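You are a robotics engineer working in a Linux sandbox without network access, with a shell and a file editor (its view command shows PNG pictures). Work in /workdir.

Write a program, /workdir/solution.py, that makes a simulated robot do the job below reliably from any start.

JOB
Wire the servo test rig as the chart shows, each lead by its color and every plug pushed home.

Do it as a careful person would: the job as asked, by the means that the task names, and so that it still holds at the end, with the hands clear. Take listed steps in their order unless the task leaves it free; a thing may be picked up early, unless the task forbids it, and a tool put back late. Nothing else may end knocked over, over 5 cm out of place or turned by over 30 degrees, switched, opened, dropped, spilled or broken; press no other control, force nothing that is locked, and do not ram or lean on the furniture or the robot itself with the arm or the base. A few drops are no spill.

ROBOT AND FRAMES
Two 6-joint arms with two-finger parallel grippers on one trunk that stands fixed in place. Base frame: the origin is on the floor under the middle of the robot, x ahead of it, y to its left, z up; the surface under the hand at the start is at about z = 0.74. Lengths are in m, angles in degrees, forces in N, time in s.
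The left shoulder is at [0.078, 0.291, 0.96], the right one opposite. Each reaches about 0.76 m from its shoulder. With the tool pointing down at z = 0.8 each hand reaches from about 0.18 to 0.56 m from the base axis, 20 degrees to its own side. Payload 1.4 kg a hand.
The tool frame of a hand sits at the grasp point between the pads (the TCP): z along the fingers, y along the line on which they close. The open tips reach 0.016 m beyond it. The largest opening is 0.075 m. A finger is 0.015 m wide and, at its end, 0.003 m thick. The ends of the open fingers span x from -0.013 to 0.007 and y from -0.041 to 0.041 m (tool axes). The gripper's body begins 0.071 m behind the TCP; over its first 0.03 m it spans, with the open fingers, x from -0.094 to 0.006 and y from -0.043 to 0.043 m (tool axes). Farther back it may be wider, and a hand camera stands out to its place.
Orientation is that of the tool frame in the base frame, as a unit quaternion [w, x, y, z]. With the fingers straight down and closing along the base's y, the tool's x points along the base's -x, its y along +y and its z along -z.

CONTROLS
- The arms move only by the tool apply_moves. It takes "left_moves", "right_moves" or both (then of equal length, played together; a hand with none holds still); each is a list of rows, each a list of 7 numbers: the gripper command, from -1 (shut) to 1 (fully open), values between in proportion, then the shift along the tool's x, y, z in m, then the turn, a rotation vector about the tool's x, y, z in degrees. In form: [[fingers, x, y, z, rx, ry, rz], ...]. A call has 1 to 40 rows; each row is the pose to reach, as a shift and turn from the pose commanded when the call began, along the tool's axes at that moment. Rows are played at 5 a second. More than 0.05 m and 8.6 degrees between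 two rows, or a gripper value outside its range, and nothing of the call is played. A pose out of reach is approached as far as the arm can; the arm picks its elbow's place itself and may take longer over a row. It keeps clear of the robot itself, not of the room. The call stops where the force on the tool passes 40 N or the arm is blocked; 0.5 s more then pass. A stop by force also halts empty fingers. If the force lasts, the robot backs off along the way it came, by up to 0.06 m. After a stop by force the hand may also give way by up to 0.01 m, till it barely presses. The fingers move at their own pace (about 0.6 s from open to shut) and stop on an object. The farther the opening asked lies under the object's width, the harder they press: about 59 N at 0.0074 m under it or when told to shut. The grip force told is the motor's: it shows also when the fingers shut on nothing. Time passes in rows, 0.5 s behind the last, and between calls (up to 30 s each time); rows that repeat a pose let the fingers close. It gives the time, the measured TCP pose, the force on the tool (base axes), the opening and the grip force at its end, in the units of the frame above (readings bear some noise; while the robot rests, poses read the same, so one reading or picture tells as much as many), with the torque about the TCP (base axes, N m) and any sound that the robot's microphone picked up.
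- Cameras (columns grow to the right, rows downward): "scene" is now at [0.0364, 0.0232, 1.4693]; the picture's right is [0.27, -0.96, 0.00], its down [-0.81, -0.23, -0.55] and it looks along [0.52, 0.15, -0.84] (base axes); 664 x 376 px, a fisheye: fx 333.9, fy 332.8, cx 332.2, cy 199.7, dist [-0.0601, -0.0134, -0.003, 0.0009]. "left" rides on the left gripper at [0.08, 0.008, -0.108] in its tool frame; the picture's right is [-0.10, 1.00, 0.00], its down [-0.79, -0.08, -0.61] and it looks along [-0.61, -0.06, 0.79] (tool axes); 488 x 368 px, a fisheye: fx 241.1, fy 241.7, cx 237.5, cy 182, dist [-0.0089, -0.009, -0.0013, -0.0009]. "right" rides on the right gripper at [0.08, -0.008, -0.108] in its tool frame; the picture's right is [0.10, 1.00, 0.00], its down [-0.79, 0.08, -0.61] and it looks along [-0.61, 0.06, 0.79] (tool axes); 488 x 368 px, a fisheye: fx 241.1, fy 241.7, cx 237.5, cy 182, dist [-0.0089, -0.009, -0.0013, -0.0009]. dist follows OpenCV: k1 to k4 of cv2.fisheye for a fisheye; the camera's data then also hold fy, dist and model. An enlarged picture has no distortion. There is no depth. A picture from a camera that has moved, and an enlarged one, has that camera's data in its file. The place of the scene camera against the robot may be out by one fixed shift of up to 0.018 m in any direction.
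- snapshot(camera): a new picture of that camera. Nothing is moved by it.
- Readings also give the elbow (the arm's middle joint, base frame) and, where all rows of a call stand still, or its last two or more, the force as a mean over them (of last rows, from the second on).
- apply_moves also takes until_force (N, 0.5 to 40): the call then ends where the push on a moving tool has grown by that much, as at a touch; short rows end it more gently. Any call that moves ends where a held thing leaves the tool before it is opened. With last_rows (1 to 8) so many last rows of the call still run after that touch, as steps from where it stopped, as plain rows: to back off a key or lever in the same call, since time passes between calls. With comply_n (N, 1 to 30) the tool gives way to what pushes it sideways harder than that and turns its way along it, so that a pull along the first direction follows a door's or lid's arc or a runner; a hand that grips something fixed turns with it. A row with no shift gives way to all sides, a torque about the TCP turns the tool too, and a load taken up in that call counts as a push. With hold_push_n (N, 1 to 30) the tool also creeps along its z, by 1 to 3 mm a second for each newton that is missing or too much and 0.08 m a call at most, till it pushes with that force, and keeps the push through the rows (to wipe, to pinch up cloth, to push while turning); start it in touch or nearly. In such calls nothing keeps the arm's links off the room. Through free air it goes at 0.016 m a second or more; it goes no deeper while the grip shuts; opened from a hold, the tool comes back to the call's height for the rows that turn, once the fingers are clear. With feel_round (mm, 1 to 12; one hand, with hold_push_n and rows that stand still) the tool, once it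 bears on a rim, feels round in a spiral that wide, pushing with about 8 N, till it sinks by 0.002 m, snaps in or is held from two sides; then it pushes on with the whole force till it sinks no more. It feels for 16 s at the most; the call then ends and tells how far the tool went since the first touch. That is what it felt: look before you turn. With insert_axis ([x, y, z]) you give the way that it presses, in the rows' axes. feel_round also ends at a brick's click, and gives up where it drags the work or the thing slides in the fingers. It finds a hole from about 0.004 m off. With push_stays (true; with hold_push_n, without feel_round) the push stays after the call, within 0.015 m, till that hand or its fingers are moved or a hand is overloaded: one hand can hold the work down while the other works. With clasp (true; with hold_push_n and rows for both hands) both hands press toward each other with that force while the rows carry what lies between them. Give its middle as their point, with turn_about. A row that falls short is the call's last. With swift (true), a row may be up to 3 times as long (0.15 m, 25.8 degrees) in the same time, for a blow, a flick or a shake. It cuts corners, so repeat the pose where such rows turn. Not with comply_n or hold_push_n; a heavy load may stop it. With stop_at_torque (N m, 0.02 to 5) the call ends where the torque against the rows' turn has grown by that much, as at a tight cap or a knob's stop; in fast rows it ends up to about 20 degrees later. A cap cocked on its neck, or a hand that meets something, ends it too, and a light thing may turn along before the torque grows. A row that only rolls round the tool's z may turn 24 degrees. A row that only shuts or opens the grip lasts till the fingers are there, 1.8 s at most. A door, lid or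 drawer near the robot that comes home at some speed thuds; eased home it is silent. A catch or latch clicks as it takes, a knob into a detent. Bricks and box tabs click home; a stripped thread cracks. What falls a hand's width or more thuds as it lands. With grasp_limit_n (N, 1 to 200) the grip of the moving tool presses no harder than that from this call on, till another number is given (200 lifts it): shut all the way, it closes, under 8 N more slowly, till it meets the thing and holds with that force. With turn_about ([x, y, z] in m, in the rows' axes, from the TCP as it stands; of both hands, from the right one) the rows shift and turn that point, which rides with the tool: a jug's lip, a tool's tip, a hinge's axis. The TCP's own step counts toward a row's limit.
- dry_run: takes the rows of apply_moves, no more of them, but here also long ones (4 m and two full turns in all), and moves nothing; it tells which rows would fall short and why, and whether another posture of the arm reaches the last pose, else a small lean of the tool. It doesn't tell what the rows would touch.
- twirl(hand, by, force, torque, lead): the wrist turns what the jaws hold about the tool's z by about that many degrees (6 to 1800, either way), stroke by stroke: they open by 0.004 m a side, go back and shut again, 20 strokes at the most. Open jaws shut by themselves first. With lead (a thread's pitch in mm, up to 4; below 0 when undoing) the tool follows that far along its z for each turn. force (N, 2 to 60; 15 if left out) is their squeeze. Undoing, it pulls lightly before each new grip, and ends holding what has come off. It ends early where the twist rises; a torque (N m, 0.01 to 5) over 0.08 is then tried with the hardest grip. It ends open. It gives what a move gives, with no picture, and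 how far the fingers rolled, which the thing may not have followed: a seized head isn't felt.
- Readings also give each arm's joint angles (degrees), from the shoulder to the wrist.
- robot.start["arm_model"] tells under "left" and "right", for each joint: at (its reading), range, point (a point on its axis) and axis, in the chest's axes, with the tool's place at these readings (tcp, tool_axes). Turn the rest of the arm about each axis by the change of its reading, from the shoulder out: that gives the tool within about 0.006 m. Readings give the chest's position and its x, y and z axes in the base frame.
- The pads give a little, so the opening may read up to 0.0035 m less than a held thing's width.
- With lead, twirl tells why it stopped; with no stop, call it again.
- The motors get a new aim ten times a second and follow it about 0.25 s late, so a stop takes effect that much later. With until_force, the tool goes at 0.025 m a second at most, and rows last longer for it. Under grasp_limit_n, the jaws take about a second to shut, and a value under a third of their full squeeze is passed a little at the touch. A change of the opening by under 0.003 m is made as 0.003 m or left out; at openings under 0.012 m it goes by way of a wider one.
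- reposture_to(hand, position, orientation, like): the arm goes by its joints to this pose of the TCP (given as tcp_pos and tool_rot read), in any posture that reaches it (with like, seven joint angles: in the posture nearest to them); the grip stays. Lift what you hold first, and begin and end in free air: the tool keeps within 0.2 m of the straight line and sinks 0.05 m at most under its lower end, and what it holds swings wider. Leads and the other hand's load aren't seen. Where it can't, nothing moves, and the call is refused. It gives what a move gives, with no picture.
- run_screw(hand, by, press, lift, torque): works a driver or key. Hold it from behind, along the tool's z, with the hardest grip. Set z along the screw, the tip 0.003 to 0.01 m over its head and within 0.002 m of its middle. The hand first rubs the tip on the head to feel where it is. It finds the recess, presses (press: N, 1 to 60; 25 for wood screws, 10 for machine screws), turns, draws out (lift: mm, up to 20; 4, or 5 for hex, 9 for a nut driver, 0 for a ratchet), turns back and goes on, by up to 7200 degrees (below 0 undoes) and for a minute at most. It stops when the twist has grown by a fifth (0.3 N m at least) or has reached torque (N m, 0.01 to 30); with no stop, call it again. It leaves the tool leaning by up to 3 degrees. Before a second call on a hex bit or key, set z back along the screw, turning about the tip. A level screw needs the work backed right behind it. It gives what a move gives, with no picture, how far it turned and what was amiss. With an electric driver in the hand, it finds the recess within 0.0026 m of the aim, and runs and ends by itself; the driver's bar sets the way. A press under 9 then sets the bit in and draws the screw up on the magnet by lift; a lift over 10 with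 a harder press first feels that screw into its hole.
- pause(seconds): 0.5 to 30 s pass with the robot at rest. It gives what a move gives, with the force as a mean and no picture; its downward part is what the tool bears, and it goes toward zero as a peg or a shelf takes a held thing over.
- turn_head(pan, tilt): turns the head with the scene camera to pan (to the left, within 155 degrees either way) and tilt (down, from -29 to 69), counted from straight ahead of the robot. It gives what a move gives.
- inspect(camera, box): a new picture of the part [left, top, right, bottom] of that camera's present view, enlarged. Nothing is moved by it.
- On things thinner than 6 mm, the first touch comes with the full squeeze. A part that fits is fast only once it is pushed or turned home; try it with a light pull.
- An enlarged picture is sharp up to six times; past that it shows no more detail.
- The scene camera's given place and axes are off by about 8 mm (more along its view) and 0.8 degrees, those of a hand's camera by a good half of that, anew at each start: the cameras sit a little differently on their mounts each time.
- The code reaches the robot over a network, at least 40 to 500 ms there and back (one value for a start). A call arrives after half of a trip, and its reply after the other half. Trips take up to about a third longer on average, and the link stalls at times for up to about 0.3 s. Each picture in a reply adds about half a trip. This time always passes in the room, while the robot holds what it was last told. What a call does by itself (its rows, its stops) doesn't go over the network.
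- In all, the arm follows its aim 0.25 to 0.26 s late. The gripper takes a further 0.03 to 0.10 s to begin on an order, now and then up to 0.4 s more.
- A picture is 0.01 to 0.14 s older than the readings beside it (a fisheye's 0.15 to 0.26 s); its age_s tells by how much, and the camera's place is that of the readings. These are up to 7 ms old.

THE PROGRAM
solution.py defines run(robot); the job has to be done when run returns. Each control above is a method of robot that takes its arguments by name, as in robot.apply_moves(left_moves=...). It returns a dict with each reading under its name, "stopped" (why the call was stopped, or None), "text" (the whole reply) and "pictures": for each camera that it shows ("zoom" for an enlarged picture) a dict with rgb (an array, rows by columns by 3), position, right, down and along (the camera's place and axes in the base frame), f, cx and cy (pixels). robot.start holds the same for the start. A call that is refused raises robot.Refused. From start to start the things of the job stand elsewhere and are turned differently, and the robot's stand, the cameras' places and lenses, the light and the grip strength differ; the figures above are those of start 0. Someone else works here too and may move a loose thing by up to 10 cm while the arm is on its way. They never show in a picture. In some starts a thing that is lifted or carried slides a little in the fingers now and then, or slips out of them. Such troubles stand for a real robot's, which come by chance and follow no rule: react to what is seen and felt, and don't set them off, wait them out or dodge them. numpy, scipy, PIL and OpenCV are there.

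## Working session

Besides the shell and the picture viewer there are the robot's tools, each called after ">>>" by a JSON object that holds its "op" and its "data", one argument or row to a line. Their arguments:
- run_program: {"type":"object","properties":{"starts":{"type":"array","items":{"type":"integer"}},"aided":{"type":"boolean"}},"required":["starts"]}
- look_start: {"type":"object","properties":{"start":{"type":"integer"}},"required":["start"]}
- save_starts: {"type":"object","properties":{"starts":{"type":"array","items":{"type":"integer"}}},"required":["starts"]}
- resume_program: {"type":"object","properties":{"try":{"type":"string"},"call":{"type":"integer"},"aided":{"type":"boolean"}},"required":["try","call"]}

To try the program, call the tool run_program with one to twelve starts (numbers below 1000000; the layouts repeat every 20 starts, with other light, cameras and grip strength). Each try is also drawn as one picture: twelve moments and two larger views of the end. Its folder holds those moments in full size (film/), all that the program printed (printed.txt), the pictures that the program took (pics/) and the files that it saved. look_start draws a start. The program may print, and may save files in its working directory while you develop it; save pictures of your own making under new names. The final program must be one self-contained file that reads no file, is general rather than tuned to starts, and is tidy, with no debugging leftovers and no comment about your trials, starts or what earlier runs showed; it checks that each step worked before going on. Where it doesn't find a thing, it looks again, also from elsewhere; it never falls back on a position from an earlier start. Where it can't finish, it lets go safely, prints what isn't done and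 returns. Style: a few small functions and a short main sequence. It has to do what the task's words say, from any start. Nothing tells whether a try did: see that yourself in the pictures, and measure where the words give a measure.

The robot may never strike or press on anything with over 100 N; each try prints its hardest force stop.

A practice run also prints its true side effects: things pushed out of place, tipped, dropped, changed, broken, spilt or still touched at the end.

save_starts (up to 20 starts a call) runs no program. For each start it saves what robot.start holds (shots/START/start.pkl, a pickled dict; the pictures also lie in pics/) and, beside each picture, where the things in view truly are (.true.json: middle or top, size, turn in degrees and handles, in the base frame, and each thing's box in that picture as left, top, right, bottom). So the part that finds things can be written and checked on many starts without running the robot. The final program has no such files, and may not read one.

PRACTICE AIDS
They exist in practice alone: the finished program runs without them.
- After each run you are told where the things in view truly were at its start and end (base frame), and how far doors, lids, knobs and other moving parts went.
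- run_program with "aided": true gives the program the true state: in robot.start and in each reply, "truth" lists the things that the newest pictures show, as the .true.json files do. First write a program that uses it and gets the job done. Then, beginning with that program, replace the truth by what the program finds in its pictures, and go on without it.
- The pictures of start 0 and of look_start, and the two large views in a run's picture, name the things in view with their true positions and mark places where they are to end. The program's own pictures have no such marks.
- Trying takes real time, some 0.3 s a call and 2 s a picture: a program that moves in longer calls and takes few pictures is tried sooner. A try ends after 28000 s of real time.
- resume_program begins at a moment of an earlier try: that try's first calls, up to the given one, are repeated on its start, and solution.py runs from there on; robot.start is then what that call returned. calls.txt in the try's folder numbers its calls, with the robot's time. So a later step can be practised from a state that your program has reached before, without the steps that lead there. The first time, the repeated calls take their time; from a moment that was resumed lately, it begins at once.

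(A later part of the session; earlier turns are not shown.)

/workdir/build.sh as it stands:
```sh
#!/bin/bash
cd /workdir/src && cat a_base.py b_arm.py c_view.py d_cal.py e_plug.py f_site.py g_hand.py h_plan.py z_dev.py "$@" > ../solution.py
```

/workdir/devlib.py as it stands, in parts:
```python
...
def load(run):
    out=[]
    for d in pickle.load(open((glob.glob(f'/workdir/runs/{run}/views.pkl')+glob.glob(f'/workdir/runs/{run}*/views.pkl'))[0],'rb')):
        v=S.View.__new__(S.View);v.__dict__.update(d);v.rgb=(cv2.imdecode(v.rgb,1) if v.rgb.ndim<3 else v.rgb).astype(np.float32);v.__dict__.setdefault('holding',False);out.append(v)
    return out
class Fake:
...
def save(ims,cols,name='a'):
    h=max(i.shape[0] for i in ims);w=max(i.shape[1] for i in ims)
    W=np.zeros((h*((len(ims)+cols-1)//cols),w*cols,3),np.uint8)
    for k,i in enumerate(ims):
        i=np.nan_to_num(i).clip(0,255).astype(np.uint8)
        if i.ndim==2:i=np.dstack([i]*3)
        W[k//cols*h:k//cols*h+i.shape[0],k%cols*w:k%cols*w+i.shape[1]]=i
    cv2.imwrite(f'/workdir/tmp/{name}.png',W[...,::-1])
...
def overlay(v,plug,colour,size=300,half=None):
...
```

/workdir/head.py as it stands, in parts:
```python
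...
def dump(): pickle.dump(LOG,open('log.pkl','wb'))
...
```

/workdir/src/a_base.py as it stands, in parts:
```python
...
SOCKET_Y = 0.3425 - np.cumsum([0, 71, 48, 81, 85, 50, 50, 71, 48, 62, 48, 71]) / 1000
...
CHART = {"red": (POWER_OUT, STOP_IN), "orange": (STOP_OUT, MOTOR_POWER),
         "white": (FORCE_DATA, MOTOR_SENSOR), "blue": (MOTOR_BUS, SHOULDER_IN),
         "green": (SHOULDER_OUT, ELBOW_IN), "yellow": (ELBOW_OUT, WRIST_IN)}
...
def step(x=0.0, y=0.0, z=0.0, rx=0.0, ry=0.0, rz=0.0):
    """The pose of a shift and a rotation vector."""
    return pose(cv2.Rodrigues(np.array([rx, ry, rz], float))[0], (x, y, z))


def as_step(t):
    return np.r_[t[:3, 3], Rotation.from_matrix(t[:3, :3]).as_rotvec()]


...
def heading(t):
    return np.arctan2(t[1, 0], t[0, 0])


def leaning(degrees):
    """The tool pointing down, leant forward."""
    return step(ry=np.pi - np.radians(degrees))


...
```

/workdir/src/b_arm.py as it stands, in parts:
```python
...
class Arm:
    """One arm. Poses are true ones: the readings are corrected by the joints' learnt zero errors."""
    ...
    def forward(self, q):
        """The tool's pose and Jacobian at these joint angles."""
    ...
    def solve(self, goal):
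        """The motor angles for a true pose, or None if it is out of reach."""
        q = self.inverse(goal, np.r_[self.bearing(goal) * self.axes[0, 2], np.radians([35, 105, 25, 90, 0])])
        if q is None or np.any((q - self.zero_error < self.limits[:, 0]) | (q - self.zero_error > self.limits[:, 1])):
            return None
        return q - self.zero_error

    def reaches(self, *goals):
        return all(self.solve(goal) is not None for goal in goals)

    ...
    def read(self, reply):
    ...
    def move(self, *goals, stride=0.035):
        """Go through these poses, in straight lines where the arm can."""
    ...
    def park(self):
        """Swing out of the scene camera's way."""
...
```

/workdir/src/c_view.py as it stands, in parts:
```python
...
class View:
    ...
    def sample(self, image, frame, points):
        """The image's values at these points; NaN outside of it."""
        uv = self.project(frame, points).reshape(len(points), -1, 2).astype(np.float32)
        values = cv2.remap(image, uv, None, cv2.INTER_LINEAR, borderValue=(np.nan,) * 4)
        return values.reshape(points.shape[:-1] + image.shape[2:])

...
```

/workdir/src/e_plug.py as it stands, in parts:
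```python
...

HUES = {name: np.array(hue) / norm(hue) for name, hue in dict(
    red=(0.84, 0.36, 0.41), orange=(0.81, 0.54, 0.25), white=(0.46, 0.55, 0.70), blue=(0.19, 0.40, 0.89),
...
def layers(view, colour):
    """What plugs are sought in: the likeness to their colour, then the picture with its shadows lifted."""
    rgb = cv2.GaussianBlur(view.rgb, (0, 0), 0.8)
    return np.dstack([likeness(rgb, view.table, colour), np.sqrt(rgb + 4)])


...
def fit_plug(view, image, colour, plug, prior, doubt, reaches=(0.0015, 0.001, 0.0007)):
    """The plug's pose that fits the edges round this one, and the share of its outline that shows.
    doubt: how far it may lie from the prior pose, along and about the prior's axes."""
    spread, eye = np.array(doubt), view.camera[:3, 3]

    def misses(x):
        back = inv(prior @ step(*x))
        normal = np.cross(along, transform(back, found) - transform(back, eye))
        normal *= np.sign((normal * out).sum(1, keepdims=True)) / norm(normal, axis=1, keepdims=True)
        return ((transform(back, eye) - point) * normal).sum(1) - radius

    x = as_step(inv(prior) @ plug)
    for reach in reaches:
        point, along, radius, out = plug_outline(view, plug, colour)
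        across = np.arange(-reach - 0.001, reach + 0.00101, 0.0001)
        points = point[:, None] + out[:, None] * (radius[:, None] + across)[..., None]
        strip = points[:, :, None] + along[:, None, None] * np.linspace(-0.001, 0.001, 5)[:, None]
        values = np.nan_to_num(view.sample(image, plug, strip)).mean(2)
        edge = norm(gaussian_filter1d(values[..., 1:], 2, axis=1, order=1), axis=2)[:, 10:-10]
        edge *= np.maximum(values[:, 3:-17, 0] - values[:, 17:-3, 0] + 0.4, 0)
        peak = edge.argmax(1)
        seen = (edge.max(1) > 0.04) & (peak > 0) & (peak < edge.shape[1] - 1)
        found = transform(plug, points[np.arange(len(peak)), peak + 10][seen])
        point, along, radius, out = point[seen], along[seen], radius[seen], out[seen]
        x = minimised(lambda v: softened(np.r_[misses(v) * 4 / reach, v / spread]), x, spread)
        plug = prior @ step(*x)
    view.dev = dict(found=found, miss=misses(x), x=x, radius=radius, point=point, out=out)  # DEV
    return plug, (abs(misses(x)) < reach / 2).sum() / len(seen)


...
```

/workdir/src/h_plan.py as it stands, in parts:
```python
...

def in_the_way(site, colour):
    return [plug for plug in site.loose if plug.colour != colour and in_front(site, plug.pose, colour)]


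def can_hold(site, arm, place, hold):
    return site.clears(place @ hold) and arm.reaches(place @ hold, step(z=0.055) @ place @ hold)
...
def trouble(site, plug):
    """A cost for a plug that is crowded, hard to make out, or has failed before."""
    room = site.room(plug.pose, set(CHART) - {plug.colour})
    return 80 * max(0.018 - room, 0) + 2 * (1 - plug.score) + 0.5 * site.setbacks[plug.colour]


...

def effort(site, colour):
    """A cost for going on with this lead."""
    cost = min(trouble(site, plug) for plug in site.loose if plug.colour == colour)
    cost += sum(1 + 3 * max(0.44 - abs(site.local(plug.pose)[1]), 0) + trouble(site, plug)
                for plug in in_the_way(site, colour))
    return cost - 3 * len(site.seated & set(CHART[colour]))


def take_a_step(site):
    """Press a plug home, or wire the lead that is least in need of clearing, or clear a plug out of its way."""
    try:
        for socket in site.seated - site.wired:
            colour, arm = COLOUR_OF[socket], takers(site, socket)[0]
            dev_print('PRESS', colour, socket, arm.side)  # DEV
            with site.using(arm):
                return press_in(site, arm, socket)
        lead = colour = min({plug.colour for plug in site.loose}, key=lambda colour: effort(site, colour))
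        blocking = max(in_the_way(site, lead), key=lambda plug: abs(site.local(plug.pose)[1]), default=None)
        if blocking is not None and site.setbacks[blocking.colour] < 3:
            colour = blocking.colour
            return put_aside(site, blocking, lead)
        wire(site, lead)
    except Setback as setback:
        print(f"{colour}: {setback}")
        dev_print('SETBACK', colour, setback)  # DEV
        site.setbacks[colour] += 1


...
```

```bash
cd /workdir && cat > ed.py <<'EOF'
import os; os.chdir('/workdir')
def sub(path, old, new):
    path='src/'+path; s=open(path).read(); assert s.count(old)==1,(path,old[:50],s.count(old)); open(path,'w').write(s.replace(old,new))
def between(path, start, end, new):
    path='src/'+path; s=open(path).read(); i=s.index(start); j=s.index(end,i+1) if end else len(s); open(path,'w').write(s[:i]+new+s[j:])
EOF
python3 - <<'EOF'
from ed import *
between('h_plan.py','def effort(site','def take_a_step','''def effort(site, colour):
    """A cost for going on with this lead. Clearing is easiest at the ends of the row, next to bare table."""
    cost = min(trouble(site, plug) for plug in site.loose if plug.colour == colour)
    if in_the_way(site, colour):
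        cost += 3 - 5 * abs(SOCKET_Y[list(CHART[colour])].mean())
    return cost - 2 * len(site.seated & set(CHART[colour]))


''')
sub('h_plan.py','''def in_the_way(site, colour):
    return [''','''def in_the_way(site, colour):
    """The plugs to clear away before this lead is begun."""
    if site.seated & set(CHART[colour]):
        return []
    return [''')
EOF
./build.sh
```

```text
(no output)
```

>>> {"op": "run_program", "data": {
  "starts": [0,1,2,3,4,5],
  "aided": true
}}

```text
start 0: the program ran to its end; ended at 511 s after 238 calls; force stops 2, the hardest at 40 N; side effects: none; picture: runs/018_start0/film.png
truly, at the start (base frame, m): red lead middle [0.355, 0.222, 0.748]; red plug middle [0.423, 0.296, 0.747], turned -60.0 degrees; red plug middle [0.457, 0.238, 0.747], turned -60.0 degrees; orange lead middle [0.37, -0.027, 0.743]; orange plug middle [0.468, 0.011, 0.747], turned -88.0 degrees; orange plug middle [0.47, -0.057, 0.747], turned -88.0 degrees; white lead middle [0.321, -0.261, 0.743]; white plug middle [0.419, -0.229, 0.747], turned -91.0 degrees; white plug middle [0.418, -0.297, 0.747], turned -91.0 degrees; blue lead middle [0.247, 0.269, 0.743]; blue plug middle [0.335, 0.328, 0.747], turned -75.0 degrees; blue plug middle [0.352, 0.262, 0.747], turned -75.0 degrees; green lead middle [0.305, -0.17, 0.743]; green plug middle [0.401, -0.125, 0.747], turned -84.0 degrees; green plug middle [0.408, -0.193, 0.747], turned -84.0 degrees; yellow lead middle [0.3, 0.074, 0.743]
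truly, at the end (base frame, m): red lead middle [0.329, 0.303, 0.746]; red plug middle [0.399, 0.39, 0.747], turned -65.0 degrees; red plug middle [0.445, 0.25, 0.747], turned -98.0 degrees; orange lead middle [0.37, -0.027, 0.743]; orange plug middle [0.468, 0.011, 0.747], turned -88.0 degrees; orange plug middle [0.47, -0.057, 0.747], turned -88.0 degrees; white lead middle [0.321, -0.261, 0.743]; white plug middle [0.419, -0.233, 0.747], turned -94.0 degrees; white plug middle [0.418, -0.297, 0.747], turned -91.0 degrees; blue lead middle [0.309, 0.406, 0.743]; blue plug middle [0.429, 0.461, 0.747], turned -88.0 degrees; blue plug middle [0.355, 0.28, 0.747], turned -135.0 degrees; green lead middle [0.305, -0.168, 0.743]; green plug middle [0.4, -0.127, 0.747], turned -84.0 degrees; green plug middle [0.409, -0.188, 0.747], turned -82.0 degrees; yellow lead middle [0.3, 0.074, 0.743]
green: stopped in row 8 (right hand): the force on the tool passed its limit at 40 N (the readings are from after the stop); the commanded pose is now the measured one
green: the green plug has slid in the fingers
green: stopped in row 7 (right hand): the held thing left the tool; the commanded pose is now the measured one
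blue: stopped in row 8 (left hand): the force on the tool passed its limit at 40 N (the readings are from after the stop); the commanded pose is now the measured one
red: the red plug has slid in the fingers
red: the red plug has slid in the fingers
red: the red plug has slid in the fingers
red: the red plug has slid in the fingers
green: the green plug has slid in the fingers
wired: []

start 1: the program ran to its end; ended at 620 s after 288 calls; force stops 4, the hardest at 40 N; side effects: none; picture: runs/018_start1/film.png
truly, at the start (base frame, m): red lead middle [0.363, 0.274, 0.743]; red plug middle [0.465, 0.293, 0.747], turned -99.0 degrees; red plug middle [0.455, 0.225, 0.747], turned -98.0 degrees; orange lead middle [0.362, -0.099, 0.743]; orange plug middle [0.465, -0.088, 0.747], turned -103.0 degrees; orange plug middle [0.451, -0.154, 0.747], turned -103.0 degrees; white lead middle [0.281, -0.359, 0.743]; white plug middle [0.373, -0.312, 0.747], turned -82.0 degrees; white plug middle [0.383, -0.379, 0.747], turned -82.0 degrees; blue lead middle [0.256, 0.339, 0.743]; blue plug middle [0.36, 0.361, 0.747], turned -97.0 degrees; blue plug middle [0.351, 0.293, 0.747], turned -97.0 degrees; green lead middle [0.358, -0.271, 0.743]; green plug middle [0.446, -0.217, 0.747], turned -73.0 degrees; green plug middle [0.466, -0.282, 0.747], turned -73.0 degrees; yellow lead middle [0.31, 0.06, 0.743]
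truly, at the end (base frame, m): red lead middle [0.311, 0.277, 0.743]; red plug middle [0.394, 0.338, 0.747], turned -80.0 degrees; red plug middle [0.422, 0.245, 0.747], turned -90.0 degrees; orange lead middle [0.348, -0.434, 0.744]; orange plug middle [0.435, -0.428, 0.748], turned -101.0 degrees; orange plug middle [0.443, -0.4, 0.747], turned -59.0 degrees; white lead middle [0.281, -0.359, 0.743]; white plug middle [0.373, -0.312, 0.747], turned -82.0 degrees; white plug middle [0.383, -0.379, 0.747], turned -82.0 degrees; blue lead middle [0.31, 0.415, 0.743]; blue plug middle [0.411, 0.447, 0.747], turned -86.0 degrees; blue plug middle [0.41, 0.392, 0.747], turned -86.0 degrees; green lead middle [0.316, -0.233, 0.743]; green plug middle [0.397, -0.163, 0.747], turned -69.0 degrees; green plug middle [0.428, -0.263, 0.747], turned -82.0 degrees; yellow lead middle [0.31, 0.06, 0.743]
blue: stopped in row 8 (left hand): the force on the tool passed its limit at 40 N (the readings are from after the stop); the commanded pose is now the measured one
red: the red plug has slid in the fingers
red: stopped in row 8 (left hand): the force on the tool passed its limit at 40 N (the readings are from after the stop); the commanded pose is now the measured one
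red: the red plug has slid in the fingers
red: the red plug has slid in the fingers
red: the red plug has slid in the fingers
blue: stopped in row 8 (left hand): the force on the tool passed its limit at 40 N (the readings are from after the stop); the commanded pose is now the measured one
blue: stopped in row 8 (left hand): the force on the tool passed its limit at 40 N (the readings are from after the stop); the commanded pose is now the measured one
green: the green plug has slid in the fingers
wired: []

start 2: the program ran to its end; ended at 712 s after 324 calls; force stops 1, the hardest at 40 N; side effects: none; picture: runs/018_start2/film.png
truly, at the start (base frame, m): red lead middle [0.378, 0.316, 0.743]; red plug middle [0.476, 0.353, 0.747], turned -88.0 degrees; red plug middle [0.478, 0.285, 0.747], turned -88.0 degrees; orange lead middle [0.29, -0.027, 0.743]; orange plug middle [0.391, 0.001, 0.747], turned -93.0 degrees; orange plug middle [0.387, -0.067, 0.747], turned -93.0 degrees; white lead middle [0.226, -0.208, 0.742]; white plug middle [0.318, -0.159, 0.747], turned -81.0 degrees; white plug middle [0.328, -0.227, 0.747], turned -81.0 degrees; blue lead middle [0.258, 0.387, 0.743]; blue plug middle [0.364, 0.382, 0.747], turned -112.0 degrees; blue plug middle [0.339, 0.319, 0.747], turned -111.0 degrees; green lead middle [0.365, -0.165, 0.743]; green plug middle [0.459, -0.13, 0.747], turned -79.0 degrees; green plug middle [0.471, -0.197, 0.747], turned -80.0 degrees; yellow lead middle [0.361, 0.173, 0.743]
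truly, at the end (base frame, m): red lead middle [0.408, 0.356, 0.758]; red plug middle [0.505, 0.39, 0.775], turned -90.0 degrees; red plug middle [0.505, 0.319, 0.776], turned -90.0 degrees; orange lead middle [0.381, 0.221, 0.764]; orange plug middle [0.397, 0.1, 0.749], turned 34.0 degrees; orange plug middle [0.505, 0.271, 0.776], turned -90.0 degrees; white lead middle [0.226, -0.208, 0.742]; white plug middle [0.318, -0.159, 0.747], turned -81.0 degrees; white plug middle [0.328, -0.227, 0.747], turned -81.0 degrees; blue lead middle [0.307, 0.451, 0.743]; blue plug middle [0.399, 0.489, 0.747], turned -85.0 degrees; blue plug middle [0.414, 0.442, 0.747], turned -81.0 degrees; green lead middle [0.365, -0.165, 0.743]; green plug middle [0.459, -0.13, 0.747], turned -79.0 degrees; green plug middle [0.471, -0.197, 0.747], turned -80.0 degrees; yellow lead middle [0.363, 0.075, 0.762]
white: the fingers do not get round the white plug
white: the fingers do not get round the white plug
white: the fingers do not get round the white plug
green: stopped in row 8 (right hand): the force on the tool passed its limit at 40 N (the readings are from after the stop); the commanded pose is now the measured one
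orange: the orange plug has slid in the fingers
orange: the orange plug has slid in the fingers
orange: the orange plug is not where it was
orange: the orange plug is not where it was
orange: the orange plug is not where it was
wired: [0, 1, 2]

start 3: the program ran to its end; ended at 1215 s after 532 calls; force stops 4, the hardest at 40 N; side effects: none; picture: runs/018_start3/film.png
truly, at the start (base frame, m): red lead middle [0.289, 0.34, 0.743]; red plug middle [0.387, 0.376, 0.747], turned -89.0 degrees; red plug middle [0.389, 0.308, 0.747], turned -89.0 degrees; orange lead middle [0.369, 0.063, 0.743]; orange plug middle [0.47, 0.087, 0.747], turned -95.0 degrees; orange plug middle [0.464, 0.02, 0.747], turned -95.0 degrees; white lead middle [0.336, -0.253, 0.743]; white plug middle [0.41, -0.181, 0.747], turned -65.0 degrees; white plug middle [0.439, -0.242, 0.747], turned -65.0 degrees; blue lead middle [0.333, 0.491, 0.743]; blue plug middle [0.437, 0.509, 0.747], turned -99.0 degrees; blue plug middle [0.427, 0.442, 0.747], turned -99.0 degrees; green lead middle [0.353, -0.136, 0.743]; green plug middle [0.41, -0.048, 0.747], turned -52.0 degrees; green plug middle [0.452, -0.102, 0.747], turned -52.0 degrees; yellow lead middle [0.376, 0.212, 0.743]
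truly, at the end (base frame, m): red lead middle [0.408, 0.458, 0.759]; red plug middle [0.505, 0.49, 0.776], turned -89.0 degrees; red plug middle [0.504, 0.418, 0.776], turned -88.0 degrees; orange lead middle [0.352, 0.192, 0.745]; orange plug middle [0.476, 0.14, 0.747], turned 69.0 degrees; orange plug middle [0.406, 0.203, 0.747], turned 44.0 degrees; white lead middle [0.367, 0.272, 0.752]; white plug middle [0.504, 0.29, 0.775], turned -90.0 degrees; white plug middle [0.341, 0.142, 0.747], turned -169.0 degrees; blue lead middle [0.312, 0.554, 0.743]; blue plug middle [0.41, 0.595, 0.747], turned -85.0 degrees; blue plug middle [0.414, 0.54, 0.747], turned -80.0 degrees; green lead middle [0.352, -0.133, 0.743]; green plug middle [0.411, -0.047, 0.747], turned -54.0 degrees; green plug middle [0.453, -0.101, 0.747], turned -57.0 degrees; yellow lead middle [0.279, 0.529, 0.744]
green: stopped in row 8 (right hand): the force on the tool passed its limit at 40 N (the readings are from after the stop); the commanded pose is now the measured one
green: stopped in row 8 (right hand): the force on the tool passed its limit at 40 N (the readings are from after the stop); the commanded pose is now the measured one
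green: stopped in row 8 (right hand): the force on the tool passed its limit at 40 N (the readings are from after the stop); the commanded pose is now the measured one
green: stopped in row 8 (right hand): the force on the tool passed its limit at 40 N (the readings are from after the stop); the commanded pose is now the measured one
green: the fingers do not get round the green plug
white: the white plug has slid in the fingers
white: the white plug has slid in the fingers
white: the white plug is not where it was
orange: the orange plug has slid in the fingers
wired: [0, 1, 3]

start 4: the program ran to its end; ended at 549 s after 257 calls; force stops 0; side effects: none; picture: runs/018_start4/film.png
truly, at the start (base frame, m): red lead middle [0.233, 0.41, 0.743]; red plug middle [0.336, 0.394, 0.747], turned -118.0 degrees; red plug middle [0.304, 0.333, 0.747], turned -118.0 degrees; orange lead middle [0.261, 0.122, 0.743]; orange plug middle [0.347, 0.182, 0.747], turned -74.0 degrees; orange plug middle [0.366, 0.116, 0.747], turned -74.0 degrees; white lead middle [0.275, -0.151, 0.743]; white plug middle [0.376, -0.128, 0.747], turned -96.0 degrees; white plug middle [0.369, -0.195, 0.747], turned -96.0 degrees; blue lead middle [0.221, 0.547, 0.743]; blue plug middle [0.318, 0.588, 0.747], turned -86.0 degrees; blue plug middle [0.323, 0.52, 0.747], turned -86.0 degrees; green lead middle [0.281, -0.055, 0.743]; green plug middle [0.357, 0.018, 0.747], turned -65.0 degrees; green plug middle [0.386, -0.044, 0.747], turned -65.0 degrees; yellow lead middle [0.293, 0.316, 0.743]
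truly, at the end (base frame, m): red lead middle [0.251, 0.459, 0.747]; red plug middle [0.343, 0.539, 0.747], turned -69.0 degrees; red plug middle [0.307, 0.339, 0.75], turned 104.0 degrees; orange lead middle [0.261, 0.122, 0.743]; orange plug middle [0.347, 0.182, 0.747], turned -74.0 degrees; orange plug middle [0.366, 0.116, 0.747], turned -74.0 degrees; white lead middle [0.275, -0.151, 0.743]; white plug middle [0.376, -0.128, 0.747], turned -96.0 degrees; white plug middle [0.369, -0.195, 0.747], turned -96.0 degrees; blue lead middle [0.286, 0.59, 0.743]; blue plug middle [0.36, 0.657, 0.747], turned -70.0 degrees; blue plug middle [0.4, 0.593, 0.747], turned -74.0 degrees; green lead middle [0.337, 0.028, 0.752]; green plug middle [0.456, 0.036, 0.776], turned -89.0 degrees; green plug middle [0.394, -0.054, 0.747], turned -118.0 degrees; yellow lead middle [0.293, 0.316, 0.743]
green: the green plug does not sit right in the fingers
green: the green plug does not sit right in the fingers
green: the green plug does not sit right in the fingers
green: the green plug does not sit right in the fingers
green: the green plug does not sit right in the fingers
green: the green plug does not sit right in the fingers
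green: the green plug does not sit right in the fingers
red: the red plug has slid in the fingers
red: the red plug has slid in the fingers
wired: [8]

start 5: the program ran to its end; ended at 522 s after 254 calls; force stops 1, the hardest at 40 N; side effects: none; picture: runs/018_start5/film.png
truly, at the start (base frame, m): red lead middle [0.311, 0.278, 0.743]; red plug middle [0.411, 0.308, 0.747], turned -92.0 degrees; red plug middle [0.408, 0.24, 0.747], turned -92.0 degrees; orange lead middle [0.295, -0.022, 0.743]; orange plug middle [0.378, 0.041, 0.747], turned -72.0 degrees; orange plug middle [0.4, -0.023, 0.747], turned -72.0 degrees; white lead middle [0.305, -0.264, 0.743]; white plug middle [0.408, -0.276, 0.747], turned -116.0 degrees; white plug middle [0.379, -0.337, 0.747], turned -116.0 degrees; blue lead middle [0.336, 0.395, 0.743]; blue plug middle [0.431, 0.441, 0.747], turned -83.0 degrees; blue plug middle [0.439, 0.373, 0.747], turned -83.0 degrees; green lead middle [0.314, -0.157, 0.743]; green plug middle [0.402, -0.098, 0.747], turned -75.0 degrees; green plug middle [0.42, -0.164, 0.747], turned -75.0 degrees; yellow lead middle [0.36, 0.085, 0.743]
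truly, at the end (base frame, m): red lead middle [0.387, 0.367, 0.753]; red plug middle [0.504, 0.39, 0.775], turned -90.0 degrees; red plug middle [0.445, 0.273, 0.747], turned -121.0 degrees; orange lead middle [0.295, -0.022, 0.743]; orange plug middle [0.378, 0.041, 0.747], turned -72.0 degrees; orange plug middle [0.4, -0.023, 0.747], turned -72.0 degrees; white lead middle [0.305, -0.264, 0.743]; white plug middle [0.408, -0.276, 0.747], turned -116.0 degrees; white plug middle [0.379, -0.337, 0.747], turned -116.0 degrees; blue lead middle [0.252, 0.477, 0.744]; blue plug middle [0.337, 0.429, 0.747], turned -133.0 degrees; blue plug middle [0.345, 0.461, 0.748], turned -86.0 degrees; green lead middle [0.297, -0.149, 0.743]; green plug middle [0.395, -0.104, 0.747], turned -80.0 degrees; green plug middle [0.397, -0.173, 0.747], turned -83.0 degrees; yellow lead middle [0.36, 0.085, 0.743]
green: the green plug has slid in the fingers
green: the green plug has slid in the fingers
green: the green plug has slid in the fingers
red: stopped in row 8 (left hand): the force on the tool passed its limit at 40 N (the readings are from after the stop); the commanded pose is now the measured one
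red: the red plug has slid in the fingers
red: the red plug has slid in the fingers
red: the red plug has slid in the fingers
red: the red plug has slid in the fingers
red: the red plug has slid in the fingers
wired: [0]
```

```bash
cd /workdir; sed -n '/^STEP/,$p' runs/018_start0/log.txt | grep -vE "seats|rig fit" | head -52 | cut -c1-150; grep -h LEARN runs/018_*/log.txt; grep -h "pressed\|started" runs/018_*/log.txt | cut -c1-100
```

```text
STEP t 67.9 view 11 wired []
WIRE green [-114. -240.] -> 9 right bearing 15
   find #14 green score 0.93 share 0.97 [ 408.18 -195.93  744.93] [-1.4   0.37] 5.5
   find #15 green score 0.48 share 0.83 [ 410.05 -198.25  743.25] [-0.11  0.18] 4.6
   pick miss 0 [-11.04   0.64   1.51  -0.4    2.     1.01]
   find #16 green score 0.46 share 0.77 [ 412.63 -197.81  742.38] [ 0.39 -1.47] 3.0
   pick miss 3 [-3.06 -0.68 -0.02 -0.19  1.97  1.74]
   !! right 115.5 ['stopped in row 8 (right hand): the force on the tool passed its limit at 40 N (the readings are from after the stop); the commande
SETBACK green stopped in row 8 (right hand): the force on the tool passed its limit at 40 N (the readings are from after the stop); the commanded pose
STEP t 122.3 view 17 wired []
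WIRE green [-114. -240.] -> 9 right bearing 15
   find #20 green score 0.94 share 1.00 [ 407.02 -196.24  744.25] [-0.54 -0.09] 5.7
   find #21 green score 0.52 share 0.73 [ 409.9  -198.07  743.97] [-0.03  0.45] 4.8
   pick miss 0 [-6.31  0.04  4.27 -0.17 -0.19  0.99]
   find #22 green score 0.51 share 0.90 [ 409.06 -198.42  744.09] [ 0.27 -0.08] 4.4
   pick miss 1 [ 0.26  0.23 -1.03  0.02  0.57  0.4 ]
   width 0.016
   truth [ 408. -193.  747.] 6.0 90 believed [ 411.02 -197.11  744.75]
   hold 0.91 #23 green score 0.66 share 0.79 [ 396.53 -180.63  794.36] [ 0.15 36.65] 10.5
   hold [  0.41  -0.76   3.36   0.03 -17.92  -0.01] 0.016
   truth [ 398. -177.  800.] 11.0 71 believed [ 396.92 -180.56  794.06]
   laid [ 395.91 -182.57  744.7 ]
SETBACK green the green plug has slid in the fingers
STEP t 161.8 view 24 wired []
WIRE green [-126. -228.] -> 9 right bearing 15
   find #27 green score 0.93 share 1.00 [ 395.66 -184.28  743.98] [-0.51  0.21] 9.1
   find #28 green score 0.55 share 0.87 [ 396.69 -185.12  743.93] [-0.06 -0.04] 8.8
   pick miss 0 [-2.72 -0.19  3.65  0.07  0.57  0.01]
   find #29 green score 0.46 share 0.93 [ 395.75 -185.23  744.43] [-0.16 -0.06] 8.4
   pick miss 1 [ 2.    0.41 -1.24  0.07  0.12  0.34]
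   width 0.016
   truth [ 395. -179.  747.] 8.0 90 believed [ 398.03 -183.29  745.45]
   !! right 188.9 ['heard: thud', 'stopped in row 7 (right hand): the held thing left the tool; the commanded pose is now the measured one']
SETBACK green stopped in row 7 (right hand): the held thing left the tool; the commanded pose is now the measured one
STEP t 195.5 view 30 wired []
TRANSFER blue [-187.  280.] -> [-105.  400.] -1 left 0
   find #33 blue score 0.98 share 1.00 [342.27 323.51 744.59] [0.29 1.16] 13.9
   find #34 blue score 0.62 share 0.80 [344.58 324.69 744.05] [0.61 1.1 ] 13.3
   pick miss 0 [-9.43  5.86 -1.84  0.35  2.19  1.33]
   !! left 217.6 ['stopped in row 8 (left hand): the force on the tool passed its limit at 40 N (the readings are from after the stop); the commanded 
SETBACK blue stopped in row 8 (left hand): the force on the tool passed its limit at 40 N (the readings are from after the stop); the commanded pose i
STEP t 224.0 view 35 wired []
TRANSFER blue [-187.  280.] -> [-105.  400.] -1 left 0
   find #38 blue score 0.99 share 1.00 [341.66 323.53 745.01] [0.77 0.96] 14.0
   find #39 blue score 0.69 share 0.87 [343.24 324.35 744.24] [1.2  0.43] 14.1
   pick miss 0 [-12.41   0.72   1.95   0.42   2.26  -0.46]
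   find #40 blue score 0.68 share 0.73 [343.93 324.63 744.6 ] [0.92 1.86] 16.3
   pick miss 4 [-1.06 -0.74 -1.38  0.05 -1.4  -2.32]
   width 0.016
   truth [335. 327. 747.] 16.0 91 believed [347.63 325.28 745.73]
   laid [421.92 439.87 747.93]
STEP t 267.4 view 41 wired []
   LEARN left red 0 depth 0.009 [ 0.4   0.1  -0.41] had 0.0
   LEARN left red 1 depth 0.009 [ 3.16  0.42 -0.81] had 0.2
   LEARN left orange 2 depth 0.009 [ 0.47  0.31 -0.49] had 2.0
   LEARN left red 0 depth 0 [ 2.07  0.65 -0.08] had 0.0
   LEARN left red 0 depth 0 [2.85 1.41 1.27] had 1.2
   LEARN left red 0 depth 0.009 [ 1.69 -0.84 -0.3 ] had 3.0
   LEARN left red 1 depth 0.009 [ 0.33 -0.49  0.03] had 4.0
   LEARN left white 3 depth 0 [-4.99  0.85 -3.07] had 4.2
   LEARN left white 3 depth 0 [-3.42 -0.04 -2.19] had 2.4
   LEARN left white 3 depth 0 [ 2.59  0.01 -0.16] had 0.6
   LEARN left white 3 depth 0 [-3.7   0.06 -1.88] had 2.1
   LEARN left white 3 depth 0 [ 2.05  0.4  -0.09] had 0.3
   LEARN left white 3 depth 0 [-2.92 -0.67 -4.55] had 1.5
   LEARN left white 3 depth 0.008 [ 1.78 -0.11  2.46] had -0.2
   LEARN left green 8 depth 0.012 [ 5.32 -1.13 -1.31] had 0.0
   LEARN left red 0 depth 0.009 [ 0.27  0.29 -0.68] had 0.0
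   started, by readings [ 2.71 -0.5  -0.63] 
   pressed 26 [9.82 0.16 1.07] heard: snap
   started, by readings [ 5.25  0.56 -0.95] 
   pressed 26 [12.59  0.75  0.23] heard: snap
   started, by readings [ 1.97  0.76 -0.91] 
   pressed 26 [10.5   0.23  0.46] heard: snap
   started, by readings [2.87 1.22 0.9 ] 
   started, by readings [3.99 2.06 2.7 ] 
   started, by readings [ 5.46 -0.16  0.19] 
   pressed 26 [10.86 -1.67  0.33] heard: snap
   started, by readings [ 5.53 -0.32  0.89] 
   pressed 26 [10.99 -0.97  1.47] heard: snap
   started, by readings [-4.77  0.25 -3.2 ] 
   started, by readings [-2.21 -0.13 -1.2 ] 
   started, by readings [ 3.54  0.31 -0.16] 
   started, by readings [-2.82  0.39 -1.55] 
   started, by readings [3.25 0.51 0.17] 
   started, by readings [-1.74 -0.94 -3.47] 
   started, by readings [ 3.75 -0.02  0.51] 
   pressed 26 [ 9.78 -0.11  2.46] heard: snap
   started, by readings [ 8.07 -1.36 -0.92] 
   pressed 26 [17.87 -0.47 -1.2 ] heard: snap
   started, by readings [ 2.49 -0.25 -0.91] 
   pressed 26 [9.75 0.15 0.75] heard: snap
```

```bash
cd /workdir && python3 - <<'EOF'
from devlib import *
ims=[]
for k in range(6):
    V=load('018_start%d'%k)
    hs=[v for v in V if getattr(v,'kind','').startswith('hold')]
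    print(k,len(hs))
    for v in hs[::max(1,len(hs)//4)][:4]:
        im=overlay(v,v.plug,v.colour,270,0.026*v.f/0.135).copy(); cv2.putText(im,'%d/%d'%(k,v.n),(3,14),0,0.5,(0,255,255),1); ims.append(im)
save(ims,6)
EOF
```

```text
0 6
1 5
2 5
3 14
4 3
5 9
```

View /workdir/tmp/a.png

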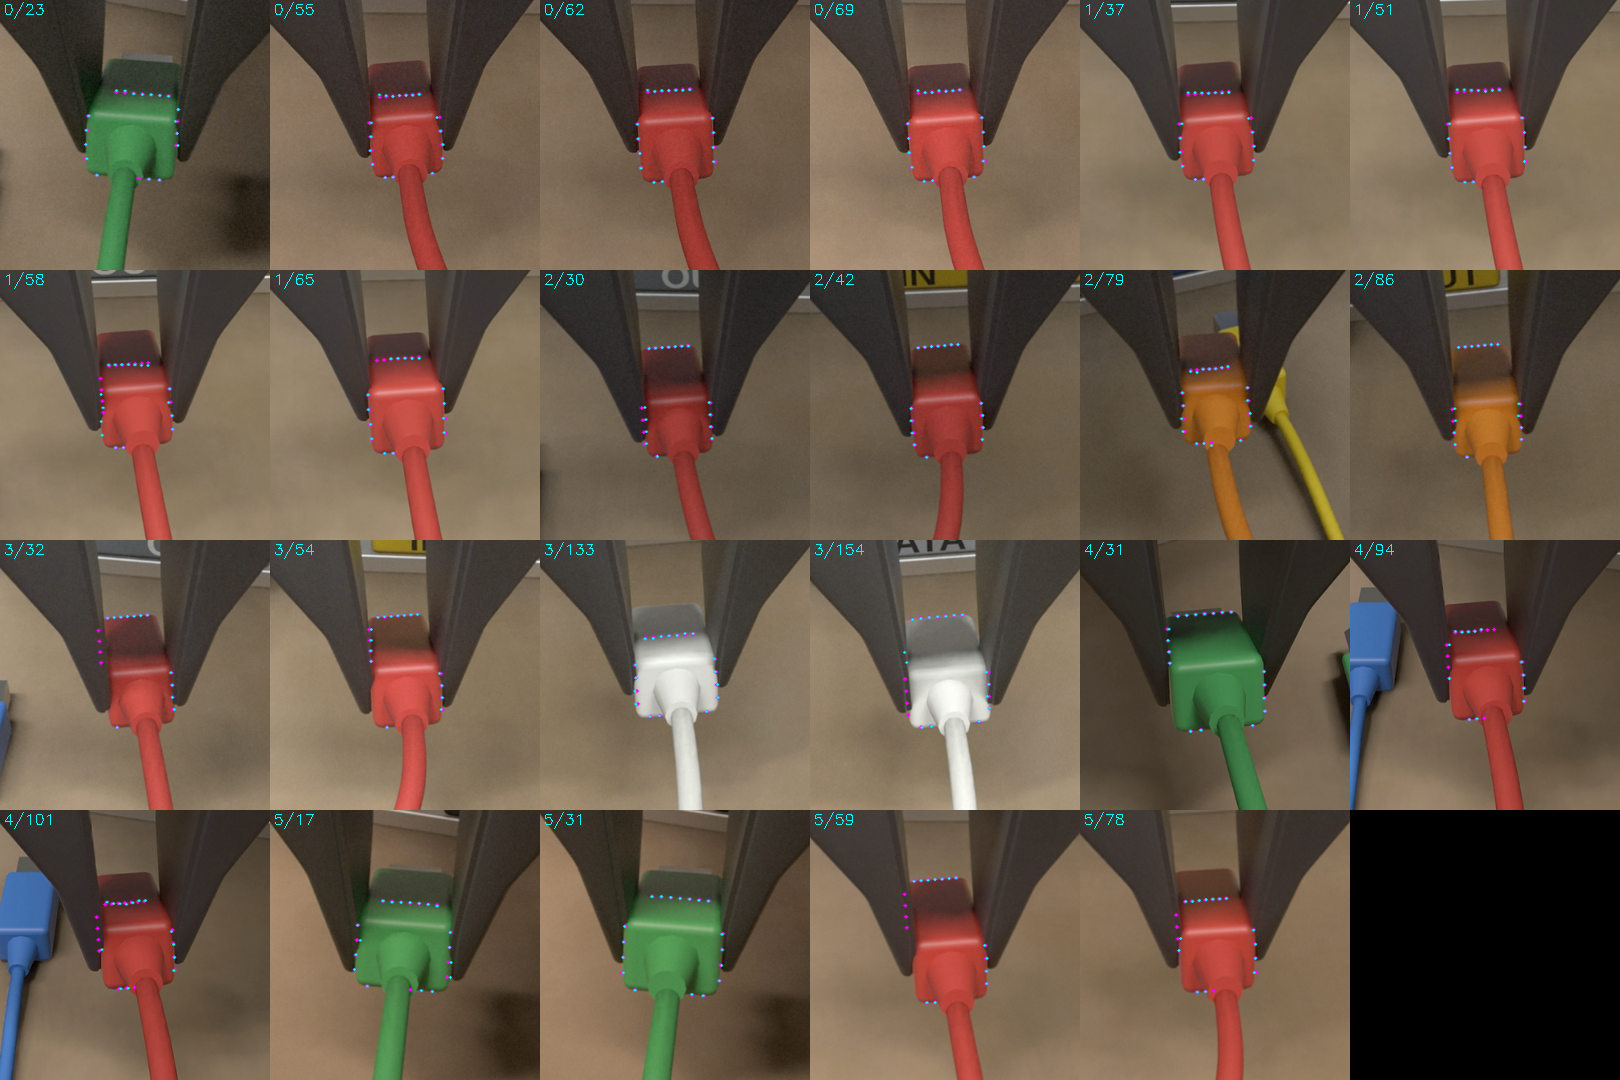

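```bash
cd /workdir && python3 - <<'EOF'
from devlib import *
import collections
rows=collections.defaultdict(list)
for k in range(6):
    arms={s:Arm(Fake(k),s) for s in('left','right')}
    A=pickle.load(open(f'runs/018_start{k}/appr.pkl','rb'))
    last=None
    for side,t,want,way,back,aim,q,op in A:
        arm=arms[side]
        e=(arm.forward(q)[0][:3,3]-arm.forward(want)[0][:3,3])*1000
        kind='pick' if op>0 else 'line'
        rows[kind].append(e)
        for j in range(6): rows[kind,j,way[j],k,side].append(np.degrees(aim-q)[j]*way[j])
        if k==0 and t<135: print(t,side,way,np.degrees(back).round(1),'lag',np.degrees(aim-q).round(1),'err',e.round(1))
for kind in('pick','line'):
    e=np.array(rows[kind]); print(kind,len(e),'mean',e.mean(0),'mad',1.5*np.median(abs(e-np.median(e,0)),0),'z pct',np.percentile(e[:,2],[1,5,25,50,75,95]))
    for j in range(6):
        for w in(1,-1):
            v=[np.array(rows[key]) for key in rows if len(key)==5 and key[:3]==(kind,j,w) and len(rows[key])>3]
            if v: print('  j',j,w,'medians',np.array([np.median(x) for x in v]),'sd %.2f'%np.mean([x.std() for x in v]))
EOF
python3 - <<'EOF'
import re,glob,numpy as np,collections
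d=collections.defaultdict(list)
for f in sorted(glob.glob('/workdir/runs/018_*/log.txt')):
    first=False
    for l in open(f):
        if l.startswith(('WIRE','TRANSFER')): first=True
        m=re.match(r'   find #\d+ (\w+) score (\S+) share (\S+) \[(.*?)\]',l)
        if m:
            d[m[1],first].append((float(m[4].split()[2]),float(m[2]),float(m[3]))); first=False
for k in sorted(d): a=np.array(d[k]); print(k,len(a),'z',np.percentile(a[:,0],[10,50,90]).round(1),'score',np.percentile(a[:,1],[0,10,50]).round(2),'share',np.percentile(a[:,2],[0,10,50]).round(2))
EOF
```

```text
104.6 right [-1  1  1 -1 -1 -1] [ 0.  -5.1 -1.2  6.3  0.   0. ] lag [-0.6  0.9  0.8 -1.8 -0.8 -0.8] err [-8.7 -2.5 -6.7]
107.6 right [-1  1  1 -1 -1 -1] [ 0.  -5.3 -1.   6.3  0.   0. ] lag [-0.7  1.5  0.7 -1.8 -0.9 -0.8] err [-4.3 -0.5 -0.7]
109.9 right [-1  1  1 -1 -1 -1] [ 0.  -5.3 -1.   6.3  0.   0. ] lag [-0.7  1.5  0.7 -1.6 -0.8 -0.8] err [-2.7 -0.4 -0.8]
112.2 right [-1  1  1 -1 -1 -1] [ 0.  -5.3 -1.   6.3  0.   0. ] lag [-0.6  1.2  1.1 -1.9 -0.8 -0.6] err [-0.4 -0.4 -0.9]
pick 300 mean [ 0.16 -0.12  3.36] mad [1.94 1.38 2.34] z pct [-8.27 -5.64 -1.59 -0.45  1.63 38.81]
  j 0 1 medians [ 0.57  0.45 -0.09  0.45  3.93  0.62  0.37  0.33  0.4   0.34] sd 0.25
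  j 0 -1 medians [-0.1   0.38  0.34 -0.09  0.35  0.34  0.48  0.51  0.52  0.5 ] sd 0.25
  j 1 1 medians [ 0.45  0.98  1.04  0.74  1.16 11.08  1.    2.05  1.11  1.13  1.18  1.06] sd 0.60
  j 2 1 medians [ 0.93  0.56  0.55 -0.07  0.65  9.92  0.78  0.89  0.61  0.76  0.56  0.61] sd 0.37
  j 3 -1 medians [ 1.17  1.61  1.66  0.47  1.42 19.51  1.43  2.07  1.12  1.4   1.65  1.64] sd 0.50
  j 4 1 medians [0.85 0.54 1.09 0.92 6.48 0.89 0.81 0.72 0.88 0.73] sd 0.21
  j 4 -1 medians [1.07 0.59 0.78 0.29 0.99 0.61 0.86 0.81 1.14 0.69] sd 0.22
  j 5 1 medians [1.06 0.74 1.17 0.99 4.83 0.58 0.71 0.85 0.66 0.89 0.86] sd 0.21
  j 5 -1 medians [0.31 0.84 0.83 0.83 0.87 0.69 0.95 0.83 0.88] sd 0.17
line 62 mean [0.63 0.17 0.6 ] mad [1.23 1.17 1.11] z pct [-1.65 -0.91 -0.12  0.58  1.33  2.05]
  j 0 1 medians [0.42 0.49 0.48] sd 0.09
  j 0 -1 medians [0.35 0.46] sd 0.15
  j 1 1 medians [1.21 1.23 1.36 1.04] sd 0.10
  j 2 -1 medians [0.92 1.21 1.41 0.96] sd 0.22
  j 3 -1 medians [1.4  1.2  0.94 1.35] sd 0.24
  j 4 1 medians [1.   0.72 0.72] sd 0.11
  j 4 -1 medians [0.7  0.88] sd 0.14
  j 5 1 medians [0.86 0.76 0.9 ] sd 0.09
  j 5 -1 medians [0.69 0.96] sd 0.11
('blue', False) 35 z [742.6 744.8 746.1] score [0.57 0.61 0.69] share [0.53 0.67 0.8 ]
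('blue', True) 14 z [744.1 745.3 746.6] score [0.91 0.98 0.99] share [0.5 1.  1. ]
('green', False) 60 z [739.7 743.5 746. ] score [0.46 0.49 0.68] share [0.62 0.73 0.83]
('green', True) 22 z [742.3 744.1 744.9] score [0.93 0.93 0.94] share [0.92 0.94 1.  ]
('orange', False) 15 z [745.2 746.6 750.6] score [0.5  0.57 0.68] share [0.79 0.84 0.93]
('orange', True) 10 z [746.1 747.3 753. ] score [0.65 0.66 0.94] share [0.31 0.39 0.93]
('red', False) 48 z [743.1 744.3 746.3] score [0.55 0.57 0.62] share [0.62 0.69 0.79]
('red', True) 22 z [743.3 744.6 746. ] score [0.93 0.95 0.96] share [0.97 1.   1.  ]
('white', False) 17 z [745.4 746.7 748. ] score [0.35 0.37 0.41] share [0.27 0.87 0.94]
('white', True) 8 z [743.8 747.  748.3] score [0.82 0.85 0.88] share [0.89 0.9  0.97]
('yellow', False) 5 z [745.1 745.5 746.5] score [0.43 0.43 0.5 ] share [0.8  0.8  0.87]
('yellow', True) 2 z [749.9 750.8 751.6] score [0.75 0.77 0.84] share [1. 1. 1.]
```

```bash
cd /workdir && python3 - <<'EOF'
from ed import *
sub('e_plug.py','''        values = np.nan_to_num(view.sample(image, plug, strip)).mean(2)
        edge = norm(gaussian_filter1d(values[..., 1:], 2, axis=1, order=1), axis=2)[:, 10:-10]
        edge *= np.maximum(values[:, 3:-17, 0] - values[:, 17:-3, 0] + 0.4, 0)
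        peak = edge.argmax(1)
        seen = (edge.max(1) > 0.04) & (peak > 0) & (peak < edge.shape[1] - 1)
''','''        like = np.nan_to_num(view.sample(image, plug, strip)[..., 0]).mean(2)
        light = (np.nan_to_num(view.sample(view.rgb, plug, strip)) ** GAMMA).mean(2)
        slope = norm(gaussian_filter1d(light, 2.5, axis=1, order=1), axis=2)[:, 10:-10]
        level = gaussian_filter1d(norm(light, axis=2), 6, axis=1)[:, 10:-10] + 10 ** GAMMA
        edge = slope / level / GAMMA * np.maximum(like[:, 3:-17] - like[:, 17:-3] + 0.4, 0)
        peak = edge.argmax(1)
        seen = (edge.max(1) > 0.005) & (peak > 0) & (peak < edge.shape[1] - 1)
        peak = (slope * (abs(np.arange(slope.shape[1]) - peak[:, None]) <= 4)).argmax(1)
''')
sub('e_plug.py','HUES = {','GAMMA = 2.2\nHUES = {')
EOF
./build.sh; cat > tmp/t1.py <<'EOF'
from devlib import *
import collections
VS=[v for k in range(6) for v in load('018_start%d'%k) if getattr(v,'kind','')=='find']
for g in (0.5,1,1.6,2.2):
    S.GAMMA=g; d=collections.defaultdict(list)
    for v in VS:
        if not hasattr(v,'img'): v.img=layers(v,v.colour)[...,:1].repeat(2,2)
        prior=step(*v.plug[:3,3],rz=heading(v.plug))
        p,share=fit_plug(v,v.img,v.colour,v.plug,prior,(0.01,0.01,0.01,0.02,0.02,0.05))
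        d[v.f<700,v.colour].append((p[2,3]*1000,share,np.median(abs(v.dev['miss']))*1000))
    print('gamma',g)
    for near in (True,False):
        print('  ','hover' if near else 'near ',' | '.join('%s %.1f+-%.1f s%.2f m%.2f'%(c[0],np.median(a[:,0]),1.5*np.median(abs(a[:,0]-np.median(a[:,0]))),np.median(a[:,1]),np.median(a[:,2])) for c in CHART for a in [np.array(d[near,c])]))
EOF
PYTHONPATH=. python3 tmp/t1.py; grep -B3 -A8 -m1 "white" <(sed -n '/TRANSFER white/,$p' runs/018_start2/log.txt) | cut -c1-330
```

```text
TRANSFER white [-202. -206.] -> [-105. -380.] -1 right 0
   find #51 white score 0.89 share 1.00 [ 318.97 -157.98  743.97] [1.02 0.63] 8.7
   !! right 288.7 ["right hand out of reach, approached as far as the arm can: row 4 (row 4: the arm would meet the robot's body; short by 0.003 m and 4.0 degrees)"]
   !! right 290.7 ["right hand out of reach, approached as far as the arm can: row 7 (row 7: the arm would meet the robot's body; short by 0.011 m and 1.0 degrees)"]
   find #52 white score 0.69 share 0.94 [ 315.59 -160.18  746.86] [0.07 0.44] 8.1
   pick miss 0 [ 4.75 -3.3  13.97  0.95  5.63  0.23]
   !! right 293.3 ["right hand out of reach, approached as far as the arm can: row 7 (row 7: the arm would meet the robot's body; short by 0.005 m and 0.0 degrees)"]
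   !! right 295.5 ["right hand out of reach, approached as far as the arm can: row 8 (row 8: the arm would meet the robot's body; short by 0.004 m and 0.0 degrees)"]
   !! right 297.8 ["right hand out of reach, approached as far as the arm can: row 8 (row 8: the arm would meet the robot's body; short by 0.004 m and 0.0 degrees)"]Traceback (most recent call last):
  File "/workdir/tmp/t1.py", line 1, in <module>
    from devlib import *
  File "/workdir/devlib.py", line 1, in <module>
    import pickle,sys,cv2,numpy as np,glob
ModuleNotFoundError: No module named 'cv2'
```

```bash
cd /workdir && cat > py <<'EOF'
#!/bin/bash
PYTHONPATH=/workdir:$PYTHONPATH exec python3 "$@"
EOF
chmod +x py; ./py tmp/t1.py; grep -h "out of reach" runs/018_*/log.txt | sed 's/.*(row [0-9]*: //; s/; short.*//' | sort | uniq -c; grep -c "out of reach" runs/018_*/log.txt
cat > src/x_dry.py <<'EOF'

def run(robot):
    arm = Arm(robot, 'right'); other = Arm(robot, 'left'); other.park()
    arm.move(step(0.38, -0.25, 0.9) @ leaning(25))
    rng = np.random.default_rng(0); out = []
    while len(out) < 260:
        goal = step(rng.uniform(0.17, 0.42), rng.uniform(-0.55, 0.2), rng.choice([0.761, 0.761, 0.82, 0.95]), rz=rng.uniform(-1.6, 1.6)) @ leaning(rng.choice([8, 32, 32, 45]))
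        if not arm.reaches(goal): continue
        s = as_step(inv(arm.forward(arm.q_aim)[0]) @ goal)
        r = robot.dry_run(right_moves=[[1, *s[:3].tolist(), *np.degrees(s[3:]).tolist()]])
        out.append((goal, arm.solve(goal), r['text'], {k: v for k, v in r.items() if k not in ('text', 'pictures')}))
    pickle.dump(out, open('dry.pkl', 'wb'))
EOF
./build.sh x_dry.py
```

```text
gamma 0.5
   hover r 743.6+-1.2 s1.00 m0.07 | o 746.9+-4.2 s0.93 m0.08 | w 746.5+-1.7 s0.96 m0.03 | b 745.0+-1.3 s1.00 m0.07 | g 743.4+-1.2 s0.97 m0.09 | y 746.6+-1.4 s1.00 m0.04
   near  r 744.1+-1.7 s0.81 m0.06 | o 746.4+-1.8 s0.96 m0.08 | w 746.6+-1.0 s0.97 m0.03 | b 744.9+-1.6 s0.80 m0.06 | g 743.7+-3.1 s0.87 m0.07 | y 744.5+-0.2 s0.97 m0.07
gamma 1
   hover r 742.9+-1.1 s1.00 m0.06 | o 746.4+-2.8 s0.96 m0.08 | w 745.1+-2.5 s0.96 m0.04 | b 743.8+-1.4 s1.00 m0.02 | g 742.7+-2.0 s0.93 m0.09 | y 745.8+-1.7 s1.00 m0.02
   near  r 744.0+-1.6 s0.81 m0.06 | o 746.6+-1.7 s0.96 m0.08 | w 746.3+-1.0 s0.97 m0.03 | b 744.9+-1.4 s0.83 m0.06 | g 743.8+-3.7 s0.87 m0.07 | y 745.2+-1.1 s0.97 m0.06
gamma 1.6
   hover r 741.9+-1.1 s0.96 m0.09 | o 745.4+-3.0 s0.97 m0.08 | w 743.6+-2.0 s0.96 m0.03 | b 742.8+-1.5 s0.97 m0.09 | g 741.9+-1.6 s0.90 m0.09 | y 745.3+-1.8 s0.99 m0.04
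   near  r 744.2+-1.3 s0.83 m0.06 | o 746.7+-2.3 s0.96 m0.08 | w 746.1+-1.1 s0.94 m0.02 | b 745.1+-1.3 s0.87 m0.06 | g 744.1+-3.1 s0.87 m0.07 | y 744.9+-0.9 s0.91 m0.08
gamma 2.2
   hover r 741.6+-0.7 s0.84 m0.12 | o 745.1+-2.5 s0.97 m0.08 | w 742.6+-1.5 s0.97 m0.05 | b 741.2+-1.6 s1.00 m0.09 | g 741.1+-1.8 s0.89 m0.10 | y 744.3+-1.1 s0.99 m0.04
   near  r 743.9+-1.4 s0.83 m0.06 | o 746.5+-2.5 s0.96 m0.07 | w 745.9+-1.0 s0.93 m0.03 | b 745.0+-1.3 s0.87 m0.06 | g 743.6+-3.8 s0.87 m0.07 | y 744.9+-0.7 s0.87 m0.06
     12 the arm would meet the robot's body
runs/018_start0/log.txt:0
runs/018_start1/log.txt:0
runs/018_start2/log.txt:12
runs/018_start3/log.txt:0
runs/018_start4/log.txt:0
runs/018_start5/log.txt:0
```

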